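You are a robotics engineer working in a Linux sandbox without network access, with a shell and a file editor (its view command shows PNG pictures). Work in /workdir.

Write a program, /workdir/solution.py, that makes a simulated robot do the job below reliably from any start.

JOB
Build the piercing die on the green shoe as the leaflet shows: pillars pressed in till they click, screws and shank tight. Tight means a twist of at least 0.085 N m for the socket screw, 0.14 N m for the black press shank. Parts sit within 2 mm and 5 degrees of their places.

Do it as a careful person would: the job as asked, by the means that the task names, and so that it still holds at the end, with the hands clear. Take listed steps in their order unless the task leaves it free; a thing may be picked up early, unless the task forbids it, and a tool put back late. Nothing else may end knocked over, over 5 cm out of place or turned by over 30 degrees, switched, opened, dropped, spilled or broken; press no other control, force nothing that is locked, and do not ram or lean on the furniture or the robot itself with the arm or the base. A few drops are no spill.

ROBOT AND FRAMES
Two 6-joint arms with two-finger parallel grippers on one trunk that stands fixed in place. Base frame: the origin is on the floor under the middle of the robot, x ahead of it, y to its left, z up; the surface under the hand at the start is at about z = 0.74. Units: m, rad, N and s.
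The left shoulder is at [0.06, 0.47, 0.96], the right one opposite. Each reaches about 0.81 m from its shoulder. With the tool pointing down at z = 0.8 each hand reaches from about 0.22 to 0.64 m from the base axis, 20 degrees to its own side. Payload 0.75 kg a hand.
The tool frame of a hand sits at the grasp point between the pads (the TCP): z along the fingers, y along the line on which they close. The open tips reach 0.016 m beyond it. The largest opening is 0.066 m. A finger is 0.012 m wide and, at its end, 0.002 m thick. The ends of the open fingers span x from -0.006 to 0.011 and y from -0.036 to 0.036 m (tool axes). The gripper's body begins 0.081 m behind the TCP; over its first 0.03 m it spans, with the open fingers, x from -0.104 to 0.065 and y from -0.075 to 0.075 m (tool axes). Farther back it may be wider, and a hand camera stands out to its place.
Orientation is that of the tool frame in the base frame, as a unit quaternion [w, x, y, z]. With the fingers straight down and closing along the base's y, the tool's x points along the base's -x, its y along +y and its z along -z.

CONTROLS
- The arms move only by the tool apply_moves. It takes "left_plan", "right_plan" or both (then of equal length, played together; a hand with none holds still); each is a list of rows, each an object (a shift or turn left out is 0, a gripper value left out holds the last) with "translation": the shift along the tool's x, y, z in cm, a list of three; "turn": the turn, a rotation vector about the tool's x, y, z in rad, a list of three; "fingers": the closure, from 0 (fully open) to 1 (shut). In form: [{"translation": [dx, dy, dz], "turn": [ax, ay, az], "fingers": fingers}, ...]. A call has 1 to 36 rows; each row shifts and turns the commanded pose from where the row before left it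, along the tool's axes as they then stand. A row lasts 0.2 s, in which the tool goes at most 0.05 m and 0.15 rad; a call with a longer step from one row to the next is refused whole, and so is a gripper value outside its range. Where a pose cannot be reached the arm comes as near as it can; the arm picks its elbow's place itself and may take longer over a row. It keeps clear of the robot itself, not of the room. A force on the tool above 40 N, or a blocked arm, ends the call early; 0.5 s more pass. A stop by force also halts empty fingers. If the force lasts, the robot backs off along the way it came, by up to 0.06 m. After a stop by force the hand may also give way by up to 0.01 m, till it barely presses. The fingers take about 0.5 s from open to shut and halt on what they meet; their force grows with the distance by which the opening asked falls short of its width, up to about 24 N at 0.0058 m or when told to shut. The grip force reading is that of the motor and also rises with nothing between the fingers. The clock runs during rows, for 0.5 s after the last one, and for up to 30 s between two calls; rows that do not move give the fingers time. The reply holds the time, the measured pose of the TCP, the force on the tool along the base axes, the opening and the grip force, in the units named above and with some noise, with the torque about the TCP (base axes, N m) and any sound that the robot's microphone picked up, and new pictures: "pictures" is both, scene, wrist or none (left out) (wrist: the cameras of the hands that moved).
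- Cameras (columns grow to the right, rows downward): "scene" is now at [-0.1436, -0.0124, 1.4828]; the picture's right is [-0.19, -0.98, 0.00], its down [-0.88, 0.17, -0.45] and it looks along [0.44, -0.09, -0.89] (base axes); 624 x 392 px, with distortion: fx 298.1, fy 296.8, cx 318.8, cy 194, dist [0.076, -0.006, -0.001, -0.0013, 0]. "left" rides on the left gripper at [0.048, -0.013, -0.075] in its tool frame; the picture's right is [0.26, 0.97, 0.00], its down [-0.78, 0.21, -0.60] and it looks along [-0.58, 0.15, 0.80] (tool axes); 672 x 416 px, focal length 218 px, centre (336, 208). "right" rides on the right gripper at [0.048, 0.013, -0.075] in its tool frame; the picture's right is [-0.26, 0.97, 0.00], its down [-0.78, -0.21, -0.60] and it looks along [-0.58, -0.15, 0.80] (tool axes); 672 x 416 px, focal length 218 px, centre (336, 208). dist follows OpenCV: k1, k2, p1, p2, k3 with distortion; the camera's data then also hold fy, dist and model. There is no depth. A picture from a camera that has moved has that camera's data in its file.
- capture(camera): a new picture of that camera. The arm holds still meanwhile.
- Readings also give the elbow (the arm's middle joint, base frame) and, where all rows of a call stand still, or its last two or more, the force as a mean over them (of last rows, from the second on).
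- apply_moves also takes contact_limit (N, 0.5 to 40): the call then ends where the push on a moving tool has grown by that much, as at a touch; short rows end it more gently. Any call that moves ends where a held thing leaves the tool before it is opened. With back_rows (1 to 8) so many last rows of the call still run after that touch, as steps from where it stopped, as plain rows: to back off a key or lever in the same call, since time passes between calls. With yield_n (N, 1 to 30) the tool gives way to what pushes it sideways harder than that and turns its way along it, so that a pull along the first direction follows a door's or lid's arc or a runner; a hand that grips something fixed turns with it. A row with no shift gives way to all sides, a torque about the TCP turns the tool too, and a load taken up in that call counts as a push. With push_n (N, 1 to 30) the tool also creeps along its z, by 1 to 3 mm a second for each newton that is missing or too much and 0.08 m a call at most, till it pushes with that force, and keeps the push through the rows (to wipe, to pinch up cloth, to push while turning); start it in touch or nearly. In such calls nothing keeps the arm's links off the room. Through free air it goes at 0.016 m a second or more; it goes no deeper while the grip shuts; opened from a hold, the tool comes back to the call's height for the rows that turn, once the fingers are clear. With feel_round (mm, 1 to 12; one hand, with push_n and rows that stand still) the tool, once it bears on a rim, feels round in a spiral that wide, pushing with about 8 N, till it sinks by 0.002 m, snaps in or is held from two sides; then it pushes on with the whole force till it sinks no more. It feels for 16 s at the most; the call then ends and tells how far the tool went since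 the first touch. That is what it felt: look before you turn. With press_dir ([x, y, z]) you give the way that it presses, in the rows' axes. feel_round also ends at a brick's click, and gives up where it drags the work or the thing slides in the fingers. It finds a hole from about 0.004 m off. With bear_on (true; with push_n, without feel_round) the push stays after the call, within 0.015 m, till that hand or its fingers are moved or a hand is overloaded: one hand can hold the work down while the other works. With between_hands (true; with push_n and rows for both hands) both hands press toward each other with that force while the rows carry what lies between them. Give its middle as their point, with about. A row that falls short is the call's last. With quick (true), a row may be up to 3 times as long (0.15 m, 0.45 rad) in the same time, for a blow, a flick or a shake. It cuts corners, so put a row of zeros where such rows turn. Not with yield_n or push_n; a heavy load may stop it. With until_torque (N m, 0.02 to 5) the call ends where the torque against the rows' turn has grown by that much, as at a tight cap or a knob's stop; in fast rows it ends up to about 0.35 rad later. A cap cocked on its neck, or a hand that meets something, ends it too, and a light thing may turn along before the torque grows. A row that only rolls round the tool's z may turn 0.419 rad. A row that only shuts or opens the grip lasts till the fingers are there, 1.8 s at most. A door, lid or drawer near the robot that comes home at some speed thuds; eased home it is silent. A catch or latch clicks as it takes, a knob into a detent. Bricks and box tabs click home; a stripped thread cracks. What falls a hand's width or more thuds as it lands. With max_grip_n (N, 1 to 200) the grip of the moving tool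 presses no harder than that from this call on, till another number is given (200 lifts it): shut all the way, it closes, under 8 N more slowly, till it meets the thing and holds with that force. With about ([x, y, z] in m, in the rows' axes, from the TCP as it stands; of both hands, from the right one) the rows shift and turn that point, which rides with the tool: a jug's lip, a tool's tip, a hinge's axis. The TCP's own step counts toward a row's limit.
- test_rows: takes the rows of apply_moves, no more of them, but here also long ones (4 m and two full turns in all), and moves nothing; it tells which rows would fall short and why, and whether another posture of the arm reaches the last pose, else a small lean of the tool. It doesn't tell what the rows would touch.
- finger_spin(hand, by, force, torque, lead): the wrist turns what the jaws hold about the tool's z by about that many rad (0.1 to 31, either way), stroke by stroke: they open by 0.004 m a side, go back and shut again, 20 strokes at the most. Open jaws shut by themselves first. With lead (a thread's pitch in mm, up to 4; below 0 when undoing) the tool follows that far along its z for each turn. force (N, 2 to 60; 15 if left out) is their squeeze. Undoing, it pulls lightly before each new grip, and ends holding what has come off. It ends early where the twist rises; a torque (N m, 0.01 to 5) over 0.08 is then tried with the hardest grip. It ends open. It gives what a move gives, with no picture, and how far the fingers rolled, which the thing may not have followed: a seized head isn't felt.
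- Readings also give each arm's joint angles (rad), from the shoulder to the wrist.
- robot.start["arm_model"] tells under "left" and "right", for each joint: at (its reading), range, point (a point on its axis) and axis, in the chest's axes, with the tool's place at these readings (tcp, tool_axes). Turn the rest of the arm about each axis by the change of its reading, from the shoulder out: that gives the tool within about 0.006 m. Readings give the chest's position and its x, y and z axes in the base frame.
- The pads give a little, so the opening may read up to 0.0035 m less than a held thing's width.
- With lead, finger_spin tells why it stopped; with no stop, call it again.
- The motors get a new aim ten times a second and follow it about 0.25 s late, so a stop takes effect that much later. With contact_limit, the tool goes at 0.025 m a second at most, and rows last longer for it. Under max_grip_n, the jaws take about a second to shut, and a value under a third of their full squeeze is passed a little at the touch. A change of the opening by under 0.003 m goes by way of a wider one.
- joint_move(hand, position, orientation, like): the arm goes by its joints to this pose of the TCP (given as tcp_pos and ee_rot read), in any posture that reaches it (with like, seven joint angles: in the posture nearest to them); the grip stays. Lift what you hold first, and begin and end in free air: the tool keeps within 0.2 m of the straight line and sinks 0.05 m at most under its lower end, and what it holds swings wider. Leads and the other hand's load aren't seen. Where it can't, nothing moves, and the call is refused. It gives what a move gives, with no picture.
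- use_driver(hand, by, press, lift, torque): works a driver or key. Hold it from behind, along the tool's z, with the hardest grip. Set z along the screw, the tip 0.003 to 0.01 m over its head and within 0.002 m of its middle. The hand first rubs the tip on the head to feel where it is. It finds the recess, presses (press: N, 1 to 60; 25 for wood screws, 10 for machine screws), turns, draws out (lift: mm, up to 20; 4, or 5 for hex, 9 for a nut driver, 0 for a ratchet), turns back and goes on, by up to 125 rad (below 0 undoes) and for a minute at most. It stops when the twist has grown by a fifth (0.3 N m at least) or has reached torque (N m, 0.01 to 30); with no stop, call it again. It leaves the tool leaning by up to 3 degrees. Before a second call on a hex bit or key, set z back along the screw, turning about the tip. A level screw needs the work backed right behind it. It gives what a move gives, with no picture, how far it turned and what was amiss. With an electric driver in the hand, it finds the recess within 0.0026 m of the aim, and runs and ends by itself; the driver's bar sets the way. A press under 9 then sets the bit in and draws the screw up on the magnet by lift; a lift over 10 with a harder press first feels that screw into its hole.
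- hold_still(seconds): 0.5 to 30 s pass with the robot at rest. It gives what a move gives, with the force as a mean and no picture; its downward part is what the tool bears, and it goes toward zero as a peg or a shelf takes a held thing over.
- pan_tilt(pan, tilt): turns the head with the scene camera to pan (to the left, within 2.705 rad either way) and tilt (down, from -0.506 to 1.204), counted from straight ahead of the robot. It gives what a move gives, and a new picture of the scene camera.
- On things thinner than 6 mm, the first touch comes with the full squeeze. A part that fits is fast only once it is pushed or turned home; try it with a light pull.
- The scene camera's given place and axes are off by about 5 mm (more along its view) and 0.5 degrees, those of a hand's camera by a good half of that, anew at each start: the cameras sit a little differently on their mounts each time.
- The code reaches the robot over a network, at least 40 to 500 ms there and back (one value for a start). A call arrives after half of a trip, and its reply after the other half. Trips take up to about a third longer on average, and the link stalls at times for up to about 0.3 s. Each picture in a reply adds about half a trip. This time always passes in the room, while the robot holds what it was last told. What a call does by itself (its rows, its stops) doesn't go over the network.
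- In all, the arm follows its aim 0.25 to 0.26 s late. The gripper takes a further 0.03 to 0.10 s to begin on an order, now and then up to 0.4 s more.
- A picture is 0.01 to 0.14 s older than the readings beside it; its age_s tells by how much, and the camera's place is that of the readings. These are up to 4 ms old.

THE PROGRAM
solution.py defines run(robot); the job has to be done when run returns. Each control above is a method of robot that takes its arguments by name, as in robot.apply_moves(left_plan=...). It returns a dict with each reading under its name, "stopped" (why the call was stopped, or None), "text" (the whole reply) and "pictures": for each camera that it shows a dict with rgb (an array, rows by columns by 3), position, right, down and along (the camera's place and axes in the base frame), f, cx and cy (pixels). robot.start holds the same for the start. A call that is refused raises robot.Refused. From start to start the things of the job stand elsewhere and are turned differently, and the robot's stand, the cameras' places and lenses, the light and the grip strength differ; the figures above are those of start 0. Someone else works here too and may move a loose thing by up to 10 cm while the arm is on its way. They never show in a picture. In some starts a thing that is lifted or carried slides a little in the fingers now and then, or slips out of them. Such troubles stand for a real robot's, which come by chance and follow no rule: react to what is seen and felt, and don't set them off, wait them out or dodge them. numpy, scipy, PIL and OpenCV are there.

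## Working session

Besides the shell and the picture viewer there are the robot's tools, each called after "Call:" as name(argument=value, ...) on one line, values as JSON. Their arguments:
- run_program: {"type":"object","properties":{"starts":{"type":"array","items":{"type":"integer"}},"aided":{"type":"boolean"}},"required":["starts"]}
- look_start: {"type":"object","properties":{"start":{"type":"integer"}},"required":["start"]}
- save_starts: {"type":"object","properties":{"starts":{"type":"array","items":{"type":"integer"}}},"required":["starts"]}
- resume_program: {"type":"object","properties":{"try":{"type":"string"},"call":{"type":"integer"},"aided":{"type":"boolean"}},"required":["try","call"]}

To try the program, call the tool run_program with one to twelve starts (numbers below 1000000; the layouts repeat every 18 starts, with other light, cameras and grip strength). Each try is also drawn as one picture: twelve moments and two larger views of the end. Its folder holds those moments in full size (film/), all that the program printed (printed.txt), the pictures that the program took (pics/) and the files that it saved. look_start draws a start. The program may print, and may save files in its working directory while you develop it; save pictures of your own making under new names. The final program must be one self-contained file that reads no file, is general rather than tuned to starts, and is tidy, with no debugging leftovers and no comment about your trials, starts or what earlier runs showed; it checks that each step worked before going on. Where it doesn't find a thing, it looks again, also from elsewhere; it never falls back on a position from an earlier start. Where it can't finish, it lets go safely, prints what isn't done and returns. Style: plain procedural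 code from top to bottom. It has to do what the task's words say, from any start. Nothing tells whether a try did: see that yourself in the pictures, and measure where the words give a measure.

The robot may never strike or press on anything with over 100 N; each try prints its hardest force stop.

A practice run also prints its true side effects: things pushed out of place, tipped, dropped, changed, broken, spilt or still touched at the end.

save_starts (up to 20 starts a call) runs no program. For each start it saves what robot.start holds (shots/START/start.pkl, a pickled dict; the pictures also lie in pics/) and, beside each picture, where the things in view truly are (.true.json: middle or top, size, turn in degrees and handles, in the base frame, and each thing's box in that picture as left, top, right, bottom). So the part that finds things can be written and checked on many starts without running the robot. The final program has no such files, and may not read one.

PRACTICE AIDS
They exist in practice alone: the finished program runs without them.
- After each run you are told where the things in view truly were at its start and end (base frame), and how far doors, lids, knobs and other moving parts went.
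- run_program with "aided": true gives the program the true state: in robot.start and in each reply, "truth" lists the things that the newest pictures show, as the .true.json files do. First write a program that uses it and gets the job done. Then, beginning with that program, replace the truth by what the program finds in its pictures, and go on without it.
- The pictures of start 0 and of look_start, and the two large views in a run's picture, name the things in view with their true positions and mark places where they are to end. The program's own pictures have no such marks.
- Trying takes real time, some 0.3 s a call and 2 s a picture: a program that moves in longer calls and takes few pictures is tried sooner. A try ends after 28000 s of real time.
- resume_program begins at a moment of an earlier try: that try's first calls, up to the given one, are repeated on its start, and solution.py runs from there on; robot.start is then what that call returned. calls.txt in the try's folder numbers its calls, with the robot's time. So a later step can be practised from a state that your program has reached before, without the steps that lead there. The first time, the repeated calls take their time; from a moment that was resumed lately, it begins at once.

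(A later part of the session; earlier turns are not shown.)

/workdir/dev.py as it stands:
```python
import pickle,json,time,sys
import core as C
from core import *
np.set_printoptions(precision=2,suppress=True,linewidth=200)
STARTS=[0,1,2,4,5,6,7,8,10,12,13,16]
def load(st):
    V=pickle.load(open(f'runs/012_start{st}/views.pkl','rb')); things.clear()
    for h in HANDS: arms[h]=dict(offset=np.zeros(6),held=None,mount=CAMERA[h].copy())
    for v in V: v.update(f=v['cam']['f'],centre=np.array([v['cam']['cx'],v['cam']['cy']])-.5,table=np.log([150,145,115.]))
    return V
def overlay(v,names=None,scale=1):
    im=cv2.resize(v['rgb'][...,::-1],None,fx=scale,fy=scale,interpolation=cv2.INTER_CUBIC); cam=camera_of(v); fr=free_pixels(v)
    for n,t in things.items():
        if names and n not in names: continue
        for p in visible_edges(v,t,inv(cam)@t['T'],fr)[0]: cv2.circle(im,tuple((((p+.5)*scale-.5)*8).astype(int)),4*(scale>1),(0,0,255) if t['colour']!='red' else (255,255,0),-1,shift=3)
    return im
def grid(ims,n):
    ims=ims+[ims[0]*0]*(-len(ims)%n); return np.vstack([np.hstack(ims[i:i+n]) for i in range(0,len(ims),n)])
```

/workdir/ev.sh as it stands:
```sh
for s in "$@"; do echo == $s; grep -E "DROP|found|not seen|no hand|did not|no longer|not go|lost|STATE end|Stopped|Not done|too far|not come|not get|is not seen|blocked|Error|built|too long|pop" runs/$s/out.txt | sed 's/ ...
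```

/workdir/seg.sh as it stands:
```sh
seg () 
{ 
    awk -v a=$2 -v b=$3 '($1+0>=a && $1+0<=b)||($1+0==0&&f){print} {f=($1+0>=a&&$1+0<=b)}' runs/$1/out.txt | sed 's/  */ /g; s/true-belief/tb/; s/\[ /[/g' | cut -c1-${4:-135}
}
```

Call:
run_program(starts=[145,160,161,146,147,150,151,152,153,154,156,157], aided=true)

```text
start 145: the program ran to its end; ended at 1877 s after 817 calls; force stops 0; side effects: none; picture: runs/043_start145/film.png
truly, at the start (base frame, m): bright die plate middle [0.311, 0.238, 0.765], turned -71.0 degrees; black stripper plate middle [0.406, 0.271, 0.765], turned -71.0 degrees; red die spring middle [0.612, 0.039, 0.763], turned 58.0 degrees; red die spring middle [0.318, 0.11, 0.763], turned 152.0 degrees; piercing punch middle [0.569, 0.271, 0.777], turned -75.0 degrees; piercing punch middle [0.587, 0.201, 0.777], turned -75.0 degrees; piercing punch middle [0.597, 0.166, 0.777], turned -75.0 degrees; grey punch plate middle [0.316, -0.304, 0.765], turned -78.0 degrees; blue pressure plate middle [0.404, -0.285, 0.765], turned -78.0 degrees; guide pillar middle [0.543, 0.367, 0.819], turned -75.0 degrees; socket screw middle [0.328, -0.07, 0.757], turned -177.0 degrees; guide pillar middle [0.557, 0.314, 0.819], turned -75.0 degrees; socket screw middle [0.47, 0.152, 0.757], turned 99.0 degrees; black press shank middle [0.298, -0.16, 0.765], turned -83.0 degrees; plate rest middle [0.358, 0.254, 0.75], turned -71.0 degrees; drilled block middle [0.569, 0.271, 0.76], turned -75.0 degrees
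truly, at the end (base frame, m): bright die plate middle [0.488, 0.03, 0.767], turned -91.0 degrees; black stripper plate middle [0.487, 0.03, 0.778], turned -91.0 degrees; red die spring middle [0.486, -0.053, 0.789], turned 90.0 degrees; red die spring middle [0.489, 0.112, 0.789], turned 147.0 degrees; piercing punch middle [0.487, 0.013, 0.805], turned -111.0 degrees; piercing punch middle [0.488, 0.046, 0.805], turned -104.0 degrees; piercing punch middle [0.488, 0.078, 0.805], turned 4.0 degrees; grey punch plate middle [0.487, 0.03, 0.817], turned 89.0 degrees; blue pressure plate middle [0.488, 0.03, 0.837], turned -91.0 degrees; guide pillar middle [0.486, -0.053, 0.8], turned -113.0 degrees; guide pillar middle [0.489, 0.113, 0.8], turned -106.0 degrees; socket screw middle [0.51, 0.086, 0.772], turned 61.0 degrees; black press shank middle [0.488, 0.03, 0.858], turned -151.0 degrees; plate rest middle [0.36, -0.295, 0.75], turned -78.0 degrees; plate rest middle [0.358, 0.254, 0.75], turned -71.0 degrees; orange hex key middle [0.603, -0.315, 0.809], turned -76.0 degrees

start 160: the program ran to its end; ended at 899 s after 415 calls; force stops 6, the hardest at 40 N; side effects: pd shoe was pushed out of place; pd stripper is still touched; picture: runs/043_start160/film.png
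truly, at the start (base frame, m): bright die plate middle [0.383, 0.251, 0.765], turned -112.0 degrees; black stripper plate middle [0.476, 0.213, 0.765], turned -112.0 degrees; red die spring middle [0.652, -0.018, 0.763], turned -121.0 degrees; red die spring middle [0.429, 0.013, 0.763], turned 99.0 degrees; piercing punch middle [0.6, 0.312, 0.777], turned -102.0 degrees; piercing punch middle [0.593, 0.277, 0.777], turned -102.0 degrees; piercing punch middle [0.585, 0.242, 0.777], turned -102.0 degrees; piercing punch middle [0.577, 0.207, 0.777], turned -102.0 degrees; grey punch plate middle [0.429, -0.264, 0.765], turned -99.0 degrees; blue pressure plate middle [0.517, -0.279, 0.765], turned -99.0 degrees; guide pillar middle [0.622, 0.41, 0.819], turned -102.0 degrees; socket screw middle [0.344, -0.133, 0.757], turned -105.0 degrees; guide pillar middle [0.61, 0.356, 0.819], turned -102.0 degrees; socket screw middle [0.381, -0.011, 0.757], turned -138.0 degrees; black press shank middle [0.323, -0.191, 0.765], turned -126.0 degrees; green die shoe middle [0.549, 0.0, 0.762], turned -90.0 degrees
truly, at the end (base frame, m): bright die plate middle [0.354, -0.002, 0.767], turned 89.0 degrees; black stripper plate middle [0.352, -0.007, 0.789], turned 88.0 degrees; red die spring middle [0.652, -0.018, 0.763], turned -121.0 degrees; grey punch plate middle [0.429, -0.264, 0.765], turned -99.0 degrees; blue pressure plate middle [0.517, -0.279, 0.765], turned -99.0 degrees; guide pillar middle [0.622, 0.41, 0.819], turned -102.0 degrees; socket screw middle [0.361, -0.43, 0.757], turned -147.0 degrees; guide pillar middle [0.61, 0.356, 0.819], turned -102.0 degrees; socket screw middle [0.442, -0.459, 0.757], turned 120.0 degrees; black press shank middle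 [0.323, -0.191, 0.765], turned -126.0 degrees; green die shoe middle [0.354, -0.003, 0.762], turned -91.0 degrees; plate rest middle [0.43, 0.232, 0.75], turned -112.0 degrees; plate rest middle [0.473, -0.271, 0.75], turned -99.0 degrees; drilled block middle [0.6, 0.312, 0.76], turned -102.0 degrees; drilled block middle [0.642, -0.293, 0.771], turned -101.0 degrees; orange hex key middle [0.627, -0.37, 0.809], turned -101.0 degrees

start 161: the program ran to its end; ended at 1777 s after 786 calls; force stops 0; side effects: none; picture: runs/043_start161/film.png
truly, at the start (base frame, m): bright die plate middle [0.279, 0.141, 0.765], turned -68.0 degrees; black stripper plate middle [0.372, 0.179, 0.765], turned -68.0 degrees; red die spring middle [0.233, -0.309, 0.763], turned -171.0 degrees; red die spring middle [0.542, 0.034, 0.763], turned -15.0 degrees; piercing punch middle [0.503, 0.199, 0.777], turned -104.0 degrees; piercing punch middle [0.494, 0.164, 0.777], turned -104.0 degrees; piercing punch middle [0.485, 0.129, 0.777], turned -104.0 degrees; piercing punch middle [0.476, 0.094, 0.777], turned -104.0 degrees; grey punch plate middle [0.322, -0.285, 0.765], turned -93.0 degrees; blue pressure plate middle [0.412, -0.29, 0.765], turned -93.0 degrees; guide pillar middle [0.527, 0.296, 0.819], turned -104.0 degrees; socket screw middle [0.61, -0.087, 0.757], turned 164.0 degrees; guide pillar middle [0.514, 0.243, 0.819], turned -104.0 degrees; socket screw middle [0.252, -0.185, 0.757], turned 62.0 degrees; black press shank middle [0.562, -0.257, 0.765], turned -136.0 degrees; plate rest middle [0.326, 0.16, 0.75], turned -68.0 degrees
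truly, at the end (base frame, m): bright die plate middle [0.428, -0.04, 0.767], turned 86.0 degrees; black stripper plate middle [0.428, -0.041, 0.778], turned -94.0 degrees; red die spring middle [0.433, 0.042, 0.789], turned 10.0 degrees; red die spring middle [0.422, -0.123, 0.789], turned 2.0 degrees; piercing punch middle [0.431, 0.008, 0.805], turned -165.0 degrees; piercing punch middle [0.428, -0.024, 0.805], turned -138.0 degrees; piercing punch middle [0.426, -0.057, 0.805], turned -140.0 degrees; grey punch plate middle [0.427, -0.04, 0.817], turned -94.0 degrees; blue pressure plate middle [0.427, -0.04, 0.837], turned -94.0 degrees; guide pillar middle [0.433, 0.043, 0.8], turned -138.0 degrees; socket screw middle [0.403, -0.096, 0.772], turned -113.0 degrees; guide pillar middle [0.422, -0.123, 0.8], turned 147.0 degrees; socket screw middle [0.452, 0.015, 0.772], turned 163.0 degrees; black press shank middle [0.427, -0.04, 0.858], turned -104.0 degrees; orange hex key middle [0.499, -0.384, 0.809], turned -95.0 degrees; plate rest middle [0.367, -0.287, 0.75], turned -93.0 degrees

start 146: the program ran to its end; ended at 1631 s after 717 calls; force stops 4, the hardest at 40 N; side effects: none; picture: runs/043_start146/film.png
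truly, at the start (base frame, m): bright die plate middle [0.316, 0.238, 0.765], turned -78.0 degrees; black stripper plate middle [0.414, 0.258, 0.765], turned -78.0 degrees; red die spring middle [0.34, 0.131, 0.763], turned 145.0 degrees; red die spring middle [0.378, 0.023, 0.763], turned 149.0 degrees; piercing punch middle [0.554, 0.324, 0.777], turned -103.0 degrees; piercing punch middle [0.546, 0.289, 0.777], turned -103.0 degrees; piercing punch middle [0.537, 0.254, 0.777], turned -103.0 degrees; piercing punch middle [0.529, 0.219, 0.777], turned -103.0 degrees; grey punch plate middle [0.374, -0.187, 0.765], turned -103.0 degrees; blue pressure plate middle [0.462, -0.207, 0.765], turned -103.0 degrees; guide pillar middle [0.576, 0.422, 0.819], turned -103.0 degrees; socket screw middle [0.28, -0.13, 0.757], turned 117.0 degrees; guide pillar middle [0.564, 0.368, 0.819], turned -103.0 degrees; socket screw middle [0.421, 0.075, 0.757], turned -31.0 degrees; plate rest middle [0.365, 0.248, 0.75], turned -78.0 degrees; green die shoe middle [0.499, 0.05, 0.762], turned -90.0 degrees
truly, at the end (base frame, m): bright die plate middle [0.48, 0.041, 0.767], turned -95.0 degrees; black stripper plate middle [0.48, 0.041, 0.778], turned -95.0 degrees; red die spring middle [0.487, 0.123, 0.789], turned 143.0 degrees; red die spring middle [0.473, -0.041, 0.789], turned -78.0 degrees; piercing punch middle [0.478, 0.025, 0.805], turned -145.0 degrees; piercing punch middle [0.484, 0.09, 0.805], turned -158.0 degrees; piercing punch middle [0.481, 0.058, 0.805], turned -135.0 degrees; piercing punch middle [0.476, -0.008, 0.805], turned -137.0 degrees; grey punch plate middle [0.48, 0.041, 0.817], turned -95.0 degrees; blue pressure plate middle [0.48,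 0.041, 0.837], turned -95.0 degrees; guide pillar middle [0.487, 0.124, 0.8], turned -152.0 degrees; socket screw middle [0.454, -0.014, 0.772], turned 96.0 degrees; guide pillar middle [0.473, -0.042, 0.8], turned 171.0 degrees; black press shank middle [0.48, 0.041, 0.858], turned 20.0 degrees; plate rest middle [0.365, 0.248, 0.75], turned -78.0 degrees; orange hex key middle [0.564, -0.29, 0.809], turned -90.0 degrees

start 147: the program ran to its end; ended at 1381 s after 692 calls; force stops 0; side effects: none; picture: runs/043_start147/film.png
truly, at the start (base frame, m): bright die plate middle [0.276, 0.278, 0.765], turned -80.0 degrees; black stripper plate middle [0.374, 0.296, 0.765], turned -80.0 degrees; red die spring middle [0.34, 0.143, 0.763], turned 127.0 degrees; red die spring middle [0.253, 0.06, 0.763], turned -180.0 degrees; piercing punch middle [0.544, 0.321, 0.777], turned -100.0 degrees; piercing punch middle [0.537, 0.286, 0.777], turned -100.0 degrees; piercing punch middle [0.531, 0.251, 0.777], turned -100.0 degrees; piercing punch middle [0.524, 0.215, 0.777], turned -100.0 degrees; grey punch plate middle [0.29, -0.242, 0.765], turned -95.0 degrees; blue pressure plate middle [0.38, -0.25, 0.765], turned -95.0 degrees; guide pillar middle [0.561, 0.42, 0.819], turned -100.0 degrees; socket screw middle [0.525, -0.016, 0.757], turned -34.0 degrees; guide pillar middle [0.552, 0.366, 0.819], turned -100.0 degrees; socket screw middle [0.53, 0.17, 0.757], turned -132.0 degrees; black press shank middle [0.463, -0.24, 0.765], turned 149.0 degrees; green die shoe middle [0.449, 0.05, 0.762], turned -90.0 degrees
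truly, at the end (base frame, m): bright die plate middle [0.428, 0.04, 0.767], turned -95.0 degrees; black stripper plate middle [0.428, 0.04, 0.778], turned -95.0 degrees; red die spring middle [0.434, 0.123, 0.789], turned 119.0 degrees; red die spring middle [0.421, -0.042, 0.789], turned 37.0 degrees; piercing punch middle [0.426, 0.024, 0.805], turned -141.0 degrees; piercing punch middle [0.432, 0.089, 0.805], turned -156.0 degrees; piercing punch middle [0.429, 0.057, 0.805], turned -132.0 degrees; grey punch plate middle [0.428, 0.041, 0.817], turned 85.0 degrees; blue pressure plate middle [0.427, 0.041, 0.837], turned -95.0 degrees; guide pillar middle [0.435, 0.123, 0.8], turned -152.0 degrees; socket screw middle [0.402, -0.015, 0.772], turned -77.0 degrees; guide pillar middle [0.421, -0.042, 0.8], turned 164.0 degrees; black press shank middle [0.427, 0.041, 0.858], turned -153.0 degrees; plate rest middle [0.325, 0.287, 0.75], turned -80.0 degrees; orange hex key middle [0.526, -0.307, 0.809], turned -93.0 degrees; plate rest middle [0.335, -0.246, 0.75], turned -95.0 degrees

start 150: the program ran to its end; ended at 1929 s after 811 calls; force stops 0; side effects: none; picture: runs/043_start150/film.png
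truly, at the start (base frame, m): bright die plate middle [0.26, 0.158, 0.765], turned -68.0 degrees; black stripper plate middle [0.353, 0.195, 0.765], turned -68.0 degrees; red die spring middle [0.445, 0.101, 0.763], turned -57.0 degrees; red die spring middle [0.331, 0.052, 0.763], turned -162.0 degrees; piercing punch middle [0.513, 0.266, 0.777], turned -75.0 degrees; piercing punch middle [0.522, 0.231, 0.777], turned -75.0 degrees; piercing punch middle [0.531, 0.196, 0.777], turned -75.0 degrees; piercing punch middle [0.54, 0.161, 0.777], turned -75.0 degrees; grey punch plate middle [0.323, -0.304, 0.765], turned -82.0 degrees; blue pressure plate middle [0.412, -0.291, 0.765], turned -82.0 degrees; guide pillar middle [0.488, 0.363, 0.819], turned -75.0 degrees; socket screw middle [0.488, 0.115, 0.757], turned 93.0 degrees; guide pillar middle [0.501, 0.309, 0.819], turned -75.0 degrees; socket screw middle [0.479, -0.202, 0.757], turned -79.0 degrees; black press shank middle [0.221, -0.28, 0.765], turned 11.0 degrees; drilled block middle [0.513, 0.266, 0.76], turned -75.0 degrees
truly, at the end (base frame, m): bright die plate middle [0.43, -0.036, 0.767], turned 90.0 degrees; black stripper plate middle [0.43, -0.036, 0.778], turned -90.0 degrees; red die spring middle [0.43, -0.119, 0.789], turned -136.0 degrees; red die spring middle [0.429, 0.047, 0.789], turned 151.0 degrees; piercing punch middle [0.429, 0.013, 0.805], turned -144.0 degrees; piercing punch middle [0.43, -0.019, 0.805], turned -107.0 degrees; piercing punch middle [0.43, -0.053, 0.805], turned -111.0 degrees; piercing punch middle [0.43, -0.085, 0.805], turned -99.0 degrees; grey punch plate middle [0.43, -0.036, 0.817], turned -89.0 degrees; blue pressure plate middle [0.429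, -0.036, 0.837], turned -90.0 degrees; guide pillar middle [0.429, 0.047, 0.8], turned -112.0 degrees; guide pillar middle [0.43, -0.119, 0.8], turned -178.0 degrees; socket screw middle [0.409, -0.093, 0.772], turned -62.0 degrees; black press shank middle [0.429, -0.036, 0.858], turned -20.0 degrees; orange hex key middle [0.506, -0.409, 0.809], turned -88.0 degrees; plate rest middle [0.367, -0.298, 0.75], turned -82.0 degrees

start 151: the program ran to its end; ended at 1628 s after 702 calls; force stops 0; side effects: none; picture: runs/043_start151/film.png
truly, at the start (base frame, m): bright die plate middle [0.286, 0.296, 0.765], turned -94.0 degrees; black stripper plate middle [0.385, 0.289, 0.765], turned -94.0 degrees; red die spring middle [0.215, 0.253, 0.763], turned 137.0 degrees; red die spring middle [0.282, 0.091, 0.763], turned -173.0 degrees; piercing punch middle [0.5, 0.286, 0.777], turned -97.0 degrees; piercing punch middle [0.496, 0.25, 0.777], turned -97.0 degrees; piercing punch middle [0.492, 0.214, 0.777], turned -97.0 degrees; piercing punch middle [0.488, 0.178, 0.777], turned -97.0 degrees; grey punch plate middle [0.246, -0.229, 0.765], turned -75.0 degrees; blue pressure plate middle [0.333, -0.205, 0.765], turned -75.0 degrees; guide pillar middle [0.512, 0.385, 0.819], turned -97.0 degrees; guide pillar middle [0.506, 0.33, 0.819], turned -97.0 degrees; socket screw middle [0.455, -0.078, 0.757], turned -104.0 degrees; black press shank middle [0.483, -0.025, 0.765], turned 31.0 degrees; drilled block middle [0.5, 0.286, 0.76], turned -97.0 degrees; plate rest middle [0.335, 0.292, 0.75], turned -94.0 degrees
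truly, at the end (base frame, m): bright die plate middle [0.378, 0.035, 0.767], turned -95.0 degrees; black stripper plate middle [0.378, 0.035, 0.778], turned -95.0 degrees; red die spring middle [0.371, -0.048, 0.789], turned -152.0 degrees; red die spring middle [0.386, 0.117, 0.789], turned -162.0 degrees; piercing punch middle [0.379, 0.052, 0.805], turned -131.0 degrees; piercing punch middle [0.383, 0.084, 0.805], turned -150.0 degrees; piercing punch middle [0.377, 0.019, 0.805], turned -126.0 degrees; piercing punch middle [0.374, -0.014, 0.805], turned -124.0 degrees; grey punch plate middle [0.378, 0.035, 0.817], turned -95.0 degrees; blue pressure plate middle [0.378, 0.035, 0.837], turned -95.0 degrees; guide pillar middle [0.371, -0.048, 0.8], turned -117.0 degrees; socket screw middle [0.352, -0.02, 0.772], turned -67.0 degrees; guide pillar middle [0.385, 0.118, 0.8], turned -133.0 degrees; black press shank middle [0.378, 0.035, 0.858], turned 42.0 degrees; orange hex key middle [0.439, -0.343, 0.809], turned -93.0 degrees; plate rest middle [0.335, 0.292, 0.75], turned -94.0 degrees

start 152: the program ran to its end; ended at 2039 s after 754 calls; force stops 0; side effects: pd shank on the floor; pd shoe was pushed out of place; picture: runs/043_start152/film.png
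truly, at the start (base frame, m): bright die plate middle [0.427, 0.349, 0.765], turned -88.0 degrees; black stripper plate middle [0.527, 0.352, 0.765], turned -88.0 degrees; red die spring middle [0.645, 0.208, 0.763], turned 176.0 degrees; red die spring middle [0.389, 0.022, 0.763], turned -70.0 degrees; piercing punch middle [0.634, 0.404, 0.777], turned -106.0 degrees; piercing punch middle [0.624, 0.369, 0.777], turned -106.0 degrees; piercing punch middle [0.614, 0.334, 0.777], turned -106.0 degrees; grey punch plate middle [0.414, -0.165, 0.765], turned -90.0 degrees; blue pressure plate middle [0.504, -0.165, 0.765], turned -90.0 degrees; guide pillar middle [0.661, 0.5, 0.819], turned -106.0 degrees; socket screw middle [0.34, -0.163, 0.757], turned -137.0 degrees; guide pillar middle [0.646, 0.447, 0.819], turned -106.0 degrees; socket screw middle [0.633, 0.067, 0.757], turned -98.0 degrees; black press shank middle [0.56, -0.128, 0.765], turned 102.0 degrees; plate rest middle [0.477, 0.351, 0.75], turned -88.0 degrees; drilled block middle [0.634, 0.404, 0.76], turned -106.0 degrees
truly, at the end (base frame, m): bright die plate middle [0.349, 0.076, 0.767], turned -91.0 degrees; black stripper plate middle [0.349, 0.075, 0.778], turned -91.0 degrees; red die spring middle [0.348, -0.008, 0.789], turned 107.0 degrees; red die spring middle [0.35, 0.159, 0.789], turned -93.0 degrees; grey punch plate middle [0.349, 0.076, 0.817], turned -91.0 degrees; blue pressure plate middle [0.349, 0.076, 0.837], turned -91.0 degrees; guide pillar middle [0.35, 0.158, 0.8], turned 163.0 degrees; guide pillar middle [0.348, -0.008, 0.8], turned 167.0 degrees; green die shoe middle [0.349, 0.075, 0.762], turned -91.0 degrees; plate rest middle [0.477, 0.351, 0.75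], turned -88.0 degrees; plate rest middle [0.459, -0.165, 0.75], turned -90.0 degrees; drilled block middle [0.66, -0.103, 0.771], turned -88.0 degrees; drilled block middle [0.632, 0.403, 0.76], turned -105.0 degrees; orange hex key middle [0.663, -0.181, 0.809], turned -88.0 degrees

start 153: the program ran to its end; ended at 2122 s after 919 calls; force stops 0; side effects: pd shoe was pushed out of place; picture: runs/043_start153/film.png
truly, at the start (base frame, m): bright die plate middle [0.338, 0.198, 0.765], turned -67.0 degrees; black stripper plate middle [0.43, 0.238, 0.765], turned -67.0 degrees; red die spring middle [0.351, -0.049, 0.763], turned -158.0 degrees; red die spring middle [0.609, -0.055, 0.763], turned 70.0 degrees; piercing punch middle [0.579, 0.248, 0.777], turned -107.0 degrees; piercing punch middle [0.568, 0.213, 0.777], turned -107.0 degrees; piercing punch middle [0.558, 0.179, 0.777], turned -107.0 degrees; piercing punch middle [0.547, 0.145, 0.777], turned -107.0 degrees; grey punch plate middle [0.329, -0.282, 0.765], turned -87.0 degrees; blue pressure plate middle [0.419, -0.278, 0.765], turned -87.0 degrees; guide pillar middle [0.609, 0.343, 0.819], turned -107.0 degrees; socket screw middle [0.41, -0.025, 0.757], turned -109.0 degrees; guide pillar middle [0.592, 0.291, 0.819], turned -107.0 degrees; socket screw middle [0.352, -0.16, 0.757], turned -103.0 degrees; black press shank middle [0.521, -0.188, 0.765], turned 173.0 degrees; plate rest middle [0.384, 0.218, 0.75], turned -67.0 degrees
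truly, at the end (base frame, m): bright die plate middle [0.348, 0.002, 0.767], turned -90.0 degrees; black stripper plate middle [0.348, 0.002, 0.778], turned -90.0 degrees; red die spring middle [0.349, 0.085, 0.789], turned -66.0 degrees; red die spring middle [0.348, -0.081, 0.789], turned 11.0 degrees; grey punch plate middle [0.348, 0.002, 0.817], turned -90.0 degrees; blue pressure plate middle [0.348, 0.002, 0.837], turned -90.0 degrees; guide pillar middle [0.347, -0.081, 0.8], turned -118.0 degrees; guide pillar middle [0.348, 0.085, 0.8], turned -140.0 degrees; black press shank middle [0.439, -0.457, 0.765], turned 89.0 degrees; orange hex key middle [0.588, -0.342, 0.809], turned -90.0 degrees; plate rest middle [0.374, -0.28, 0.75], turned -87.0 degrees; drilled block middle [0.587, -0.264, 0.771], turned -90.0 degrees; plate rest middle [0.384, 0.218, 0.75], turned -67.0 degrees

start 154: the program ran to its end; ended at 2591 s after 944 calls; force stops 1, the hardest at 40 N; side effects: none; picture: runs/043_start154/film.png
truly, at the start (base frame, m): bright die plate middle [0.415, 0.258, 0.765], turned -103.0 degrees; black stripper plate middle [0.512, 0.236, 0.765], turned -103.0 degrees; red die spring middle [0.396, -0.044, 0.763], turned -73.0 degrees; red die spring middle [0.411, -0.096, 0.763], turned -118.0 degrees; piercing punch middle [0.609, 0.285, 0.777], turned -95.0 degrees; piercing punch middle [0.606, 0.249, 0.777], turned -95.0 degrees; piercing punch middle [0.603, 0.213, 0.777], turned -95.0 degrees; piercing punch middle [0.6, 0.177, 0.777], turned -95.0 degrees; grey punch plate middle [0.436, -0.242, 0.765], turned -96.0 degrees; blue pressure plate middle [0.526, -0.252, 0.765], turned -96.0 degrees;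 guide pillar middle [0.618, 0.384, 0.819], turned -95.0 degrees; socket screw middle [0.477, 0.054, 0.757], turned 69.0 degrees; guide pillar middle [0.614, 0.329, 0.819], turned -95.0 degrees; socket screw middle [0.436, 0.041, 0.757], turned 143.0 degrees; black press shank middle [0.348, -0.316, 0.765], turned 151.0 degrees; plate rest middle [0.463, 0.247, 0.75], turned -103.0 degrees
truly, at the end (base frame, m): bright die plate middle [0.529, 0.0, 0.767], turned -92.0 degrees; black stripper plate middle [0.53, 0.0, 0.778], turned -92.0 degrees; red die spring middle [0.532, 0.083, 0.789], turned 46.0 degrees; red die spring middle [0.527, -0.082, 0.789], turned -97.0 degrees; piercing punch middle [0.529, -0.016, 0.805], turned -133.0 degrees; piercing punch middle [0.528, -0.048, 0.805], turned -138.0 degrees; piercing punch middle [0.53, 0.017, 0.805], turned -126.0 degrees; piercing punch middle [0.531, 0.049, 0.805], turned -156.0 degrees; grey punch plate middle [0.529, 0.0, 0.817], turned -92.0 degrees; blue pressure plate middle [0.529, 0.0, 0.837], turned -92.0 degrees; guide pillar middle [0.527, -0.083, 0.8], turned -118.0 degrees; guide pillar middle [0.532, 0.083, 0.8], turned -131.0 degrees; socket screw middle [0.507, -0.056, 0.772], turned 145.0 degrees; black press shank middle [0.529, 0.0, 0.858], turned 45.0 degrees; plate rest middle [0.463, 0.247, 0.75], turned -103.0 degrees; plate rest middle [0.481, -0.247, 0.75], turned -96.0 degrees

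start 156: the program ran to its end; ended at 1845 s after 827 calls; force stops 0; side effects: none; picture: runs/043_start156/film.png
truly, at the start (base frame, m): bright die plate middle [0.262, 0.246, 0.765], turned -70.0 degrees; black stripper plate middle [0.356, 0.28, 0.765], turned -70.0 degrees; red die spring middle [0.438, 0.308, 0.763], turned 1.0 degrees; red die spring middle [0.322, 0.008, 0.763], turned -60.0 degrees; piercing punch middle [0.542, 0.264, 0.777], turned -99.0 degrees; piercing punch middle [0.525, 0.158, 0.777], turned -99.0 degrees; grey punch plate middle [0.273, -0.251, 0.765], turned -88.0 degrees; blue pressure plate middle [0.363, -0.249, 0.765], turned -88.0 degrees; guide pillar middle [0.557, 0.363, 0.819], turned -99.0 degrees; socket screw middle [0.482, -0.238, 0.757], turned 26.0 degrees; guide pillar middle [0.549, 0.309, 0.819], turned -99.0 degrees; socket screw middle [0.463, -0.162, 0.757], turned 167.0 degrees; black press shank middle [0.595, -0.158, 0.753], turned -77.0 degrees; plate rest middle [0.309, 0.263, 0.75], turned -70.0 degrees; drilled block middle [0.542, 0.264, 0.76], turned -99.0 degrees; green die shoe middle [0.449, 0.0, 0.762], turned -90.0 degrees
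truly, at the end (base frame, m): bright die plate middle [0.427, 0.003, 0.767], turned -94.0 degrees; black stripper plate middle [0.427, 0.002, 0.778], turned -94.0 degrees; red die spring middle [0.433, 0.085, 0.789], turned -31.0 degrees; red die spring middle [0.422, -0.08, 0.789], turned 42.0 degrees; piercing punch middle [0.428, 0.018, 0.805], turned -136.0 degrees; piercing punch middle [0.43, 0.051, 0.805], turned -151.0 degrees; piercing punch middle [0.426, -0.014, 0.805], turned -129.0 degrees; grey punch plate middle [0.427, 0.002, 0.817], turned 86.0 degrees; blue pressure plate middle [0.427, 0.002, 0.837], turned -94.0 degrees; guide pillar middle [0.422, -0.08, 0.8], turned -120.0 degrees; socket screw middle [0.403, -0.053, 0.772], turned 66.0 degrees; guide pillar middle [0.433, 0.085, 0.8], turned -133.0 degrees; socket screw middle [0.452, 0.058, 0.772], turned 127.0 degrees; black press shank middle [0.427, 0.002, 0.858], turned 75.0 degrees; plate rest middle [0.309, 0.263, 0.75], turned -70.0 degrees; plate rest middle [0.318, -0.25, 0.75], turned -88.0 degrees

start 157: the program ran to its end; ended at 732 s after 188 calls; force stops 0; side effects: none; picture: runs/043_start157/film.png
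truly, at the start (base frame, m): bright die plate middle [0.282, 0.258, 0.765], turned -74.0 degrees; black stripper plate middle [0.378, 0.286, 0.765], turned -74.0 degrees; red die spring middle [0.331, 0.059, 0.763], turned 58.0 degrees; red die spring middle [0.567, 0.109, 0.763], turned -107.0 degrees; piercing punch middle [0.507, 0.276, 0.777], turned -89.0 degrees; piercing punch middle [0.507, 0.24, 0.777], turned -89.0 degrees; piercing punch middle [0.508, 0.204, 0.777], turned -89.0 degrees; piercing punch middle [0.508, 0.168, 0.777], turned -89.0 degrees; grey punch plate middle [0.293, -0.219, 0.765], turned -98.0 degrees; blue pressure plate middle [0.383, -0.231, 0.765], turned -98.0 degrees; guide pillar middle [0.505, 0.376, 0.819], turned -89.0 degrees; socket screw middle [0.585, -0.14, 0.757], turned 116.0 degrees; guide pillar middle [0.506, 0.321, 0.819], turned -89.0 degrees; socket screw middle [0.663, -0.224, 0.757], turned 156.0 degrees; black press shank middle [0.554, 0.033, 0.765], turned 66.0 degrees; drilled block middle [0.507, 0.276, 0.76], turned -89.0 degrees
truly, at the end (base frame, m): bright die plate middle [0.282, 0.258, 0.765], turned -74.0 degrees; black stripper plate middle [0.378, 0.286, 0.765], turned -74.0 degrees; red die spring middle [0.331, 0.059, 0.763], turned 58.0 degrees; red die spring middle [0.567, 0.109, 0.763], turned -107.0 degrees; piercing punch middle [0.507, 0.276, 0.777], turned -89.0 degrees; piercing punch middle [0.507, 0.24, 0.777], turned -89.0 degrees; piercing punch middle [0.508, 0.204, 0.777], turned -89.0 degrees; piercing punch middle [0.508, 0.168, 0.777], turned -89.0 degrees; grey punch plate middle [0.293, -0.219, 0.765], turned -98.0 degrees; blue pressure plate middle [0.383, -0.231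, 0.765], turned -98.0 degrees; guide pillar middle [0.505, 0.376, 0.819], turned -89.0 degrees; socket screw middle [0.585, -0.14, 0.757], turned 116.0 degrees; guide pillar middle [0.506, 0.321, 0.819], turned -89.0 degrees; socket screw middle [0.663, -0.224, 0.757], turned 156.0 degrees; black press shank middle [0.554, 0.033, 0.765], turned 66.0 degrees; orange hex key middle [0.514, -0.34, 0.809], turned -90.0 degrees
```

```bash
cd /workdir; bash ev.sh $(ls runs | grep ^043_) | cut -c1-110; . seg.sh; seg 043_start157 0 200 120 | head -20; python t52.py 043_start157
```

```text
== 043_start145
 789 1790  == STATE end
The die is built.
== 043_start146
 688 1539  == STATE end
The die is built.
== 043_start147
 668 1310  == STATE end
The die is built.
== 043_start150
 527 1254    found punch 4 [531. 164. 776.] tilt 1 tb [ 7.5 -2.7  1. ] z[0.75, 0.805] tilt 4 yaw -67.0
 657 1587    found punch 1 [503. 270. 776.] tilt 1 tb [ 8.7 -4.4  0.9] z[0.75, 0.805] tilt 4 yaw -80.0
 787 1854  == STATE end
The die is built.
== 043_start151
spring 1 is no longer where it was
  63  270     found spring 1 [330.  10. 763.] tilt 0 tb [-4.8 -2.7  0.2] z[0.74, 0.786] tilt 0 yaw -171.0
 678 1554  == STATE end
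The die is built.
== 043_start152
shank is not seen where it was put
not seen: shank
    look_for(name, places, lost - 1)
    if again>1: raise SystemExit('lost for good')
SystemExit: lost for good
== 043_start153
 136  424    found die plate [359.  99. 768.] tilt 1 tb [-0.  -0.5 -0.7] z[0.762, 0.773] tilt 0 yaw -76.0
 437 1013    # apply_moves None ['heard: pop']
 599 1409    found punch plate [ 346. -245.  766.] tilt 1 tb [-3.2 -1.6 -0.8] z[0.76, 0.77] tilt 0 yaw -99.0
shank is no longer where it was
 804 1891    found shank [ 517. -266.  752.] tilt 90 tb [ -4.2 -11.1   0.5] z[0.739, 0.767] tilt 90 yaw 175.0
shank does not go in
shank is not seen where it was put
 910 2117     REFUSED joint_move it found no way there; nothing moved
 911 2118     REFUSED joint_move it found no way there; nothing moved
the way of the right arm is blocked
 912 2119     REFUSED joint_move it found no way there; nothing moved
 913 2120     REFUSED joint_move it found no way there; nothing moved
 914 2122     REFUSED joint_move it found no way there; nothing moved
the way of the right arm is blocked
    look_for(name, places, lost - 1)
    if again>1: raise SystemExit('lost for good')
SystemExit: lost for good
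== 043_start154
 175  575    found die plate [419. 254. 765.] tilt 0 tb [-1.3  2.6 -0.3] z[0.76, 0.771] tilt 0 yaw -102.0
stripper does not come free
 268  862    found stripper [349.  -4. 784.] tilt 5 tb [-0.7  2.9  0.3] z[0.773, 0.795] tilt 5 yaw -89.0
spring 2 is no longer where it was
 623 1740    found spring 2 [ 341. -495.  762.] tilt 0 tb [2.2 2.8 0.5] z[0.74, 0.786] tilt 0 yaw -155.0
 691 1964    found punch plate [ 445. -243.  766.] tilt 0 tb [ 1.5  2.5 -0.5] z[0.76, 0.77] tilt 0 yaw -96.0
 918 2499  == STATE end
The die is built.
== 043_start156
 803 1768  == STATE end
The die is built.
== 043_start157
not seen: shank
Stopped: not everything was found. Not done: die plate, stripper, screw, screw, pillar, pillar, spring, spring
 185  720  == STATE end
== 043_start160
the way of the left arm is blocked
stripper does not go in
    if r['time_s']-S.get('t_step',r['time_s'])>S.get('cap',420) or r['time_s']>3600: raise SystemExit('step to
SystemExit: step too long
== 043_start161
spring 2 is no longer where it was
 448 1056    found spring 2 [587.  86. 762.] tilt 0 tb [-1.  -5.8  0.6] z[0.74, 0.786] tilt 0 yaw -17.0
 761 1700  == STATE end
The die is built.
 2 4 survey 0
 30 114 = likeliest blue plate [np.float64(0.91)]
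 30 114 = likeliest punch plate [np.float64(0.77)]
 30 114 = likeliest stripper [np.float64(0.82), np.float64(0.81)]
 30 114 = likeliest die plate [np.float64(0.81)]
 30 114 = likeliest spring 1 [np.float64(0.76), np.float64(0.76)]
 30 114 = likeliest spring 2 [np.float64(0.76)]
 30 114 close_views [0.6 0. 0.8]
 45 181 = close_views [551. 30. 764.] 3 views
not seen: shank
 45 181 survey 1
 76 302 close_views [0.6 0. 0.8]
 91 356 = close_views [550. 30. 764.] 3 views
not seen: shank
 91 356 survey 2
 124 486 close_views [0.6 0. 0.8]
 139 541 = close_views [552. 30. 764.] 3 views
not seen: shank
 139 541 survey 3
 170 664 close_views [0.6 0. 0.8]
043_start157
   spring upright [([329.0, 57.0], 0.76), ([566.0, 106.0], 0.76)]
   spring upright [([566.0, 106.0], 0.76)]
   shank upright [([551.0, 30.0], 0.63)]
close [551.  30. 764.]
   shank upright [([551.0, 30.0], 0.63)]
   screw upright [([582.0, -144.0], 0.71), ([368.0, -150.0], 0.4), ([299.0, 312.0], 0.34), ([660.0, -228.0], 0.65), ([325.0, -144.0], 0.4)]
   screw upright [([368.0, -150.0], 0.38), ([299.0, 312.0], 0.36), ([660.0, -228.0], 0.65), ([328.0, -145.0], 0.38), ([263.0, 325.0], 0.39)]
close [ 660. -228.  757.]
   screw upright [([368.0, -150.0], 0.4), ([299.0, 312.0], 0.35), ([660.0, -228.0], 0.65), ([328.0, -145.0], 0.35), ([263.0, 325.0], 0.4)]
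close [263. 325. 757.]
   screw upright [([366.0, -150.0], 0.39), ([299.0, 312.0], 0.35), ([660.0, -228.0], 0.65), ([328.0, -145.0], 0.38), ([263.0, 325.0], 0.41)]
close [ 366. -150.  757.]
   screw upright [([368.0, -150.0], 0.39), ([299.0, 312.0], 0.34), ([660.0, -228.0], 0.65), ([328.0, -145.0], 0.35), ([263.0, 325.0], 0.41)]
   rim [ 0.19 -0.62] [0.74 0.58] leaflet [0.66 0.03] margins {'spring 1': 0.137, 'spring 2': 0.176, 'shank': 0.191, 'screw 1': 0.16, 'screw 2': 0.083}
```

```bash
cd /workdir; ls src; wc -l src/*; cat ev.sh; cat seg.sh; cat sm.py | head -50
```

```text
a_head.py
b_arm.py
c_parts.py
d_see.py
e_map.py
f_plan.py
g_hands.py
h_carry.py
i_job.py
   87 src/a_head.py
  194 src/b_arm.py
  103 src/c_parts.py
  260 src/d_see.py
  419 src/e_map.py
  184 src/f_plan.py
  223 src/g_hands.py
  258 src/h_carry.py
  307 src/i_job.py
 2035 total
for s in "$@"; do echo == $s; grep -E "DROP|found|not seen|no hand|did not|no longer|not go|lost|STATE end|Stopped|Not done|too far|not come|not get|is not seen|blocked|Error|built|too long|pop" runs/$s/out.txt | sed 's/true-belief/tb/' | cut -c1-135 | uniq; done
seg () 
{ 
    awk -v a=$2 -v b=$3 '($1+0>=a && $1+0<=b)||($1+0==0&&f){print} {f=($1+0>=a&&$1+0<=b)}' runs/$1/out.txt | sed 's/  */ /g; s/true-belief/tb/; s/\[ /[/g' | cut -c1-${4:-135}
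}
import sys,glob,re
for d in sorted(glob.glob(f'runs/{sys.argv[1]}_start*')):
    L=open(d+'/out.txt').read().split('\n'); out=[]; last=''
    for l in L:
        m=re.match(r'\s*(\d+)\s+(\d+)\s+(.*)',l)
        if m and '== STATE' in l: last=m.group(3)[9:]; out.append('%s@%s'%(last.replace('step ','').split()[0],m.group(2))) if '-t' in sys.argv else 0
        elif m and (m.group(3).startswith(('#','REFUSED','TROUBLE')) and 'snap' not in l): out.append('[%s %s %s]'%(m.group(1),last,m.group(3)[:130]))
        elif not m and l.strip() and not l.startswith(' '): out.append('[%s: %s]'%(last,l[:70]))
        elif m and 'END' in l: out.append(l.strip())
    print(d[5:],' '.join(out))
```

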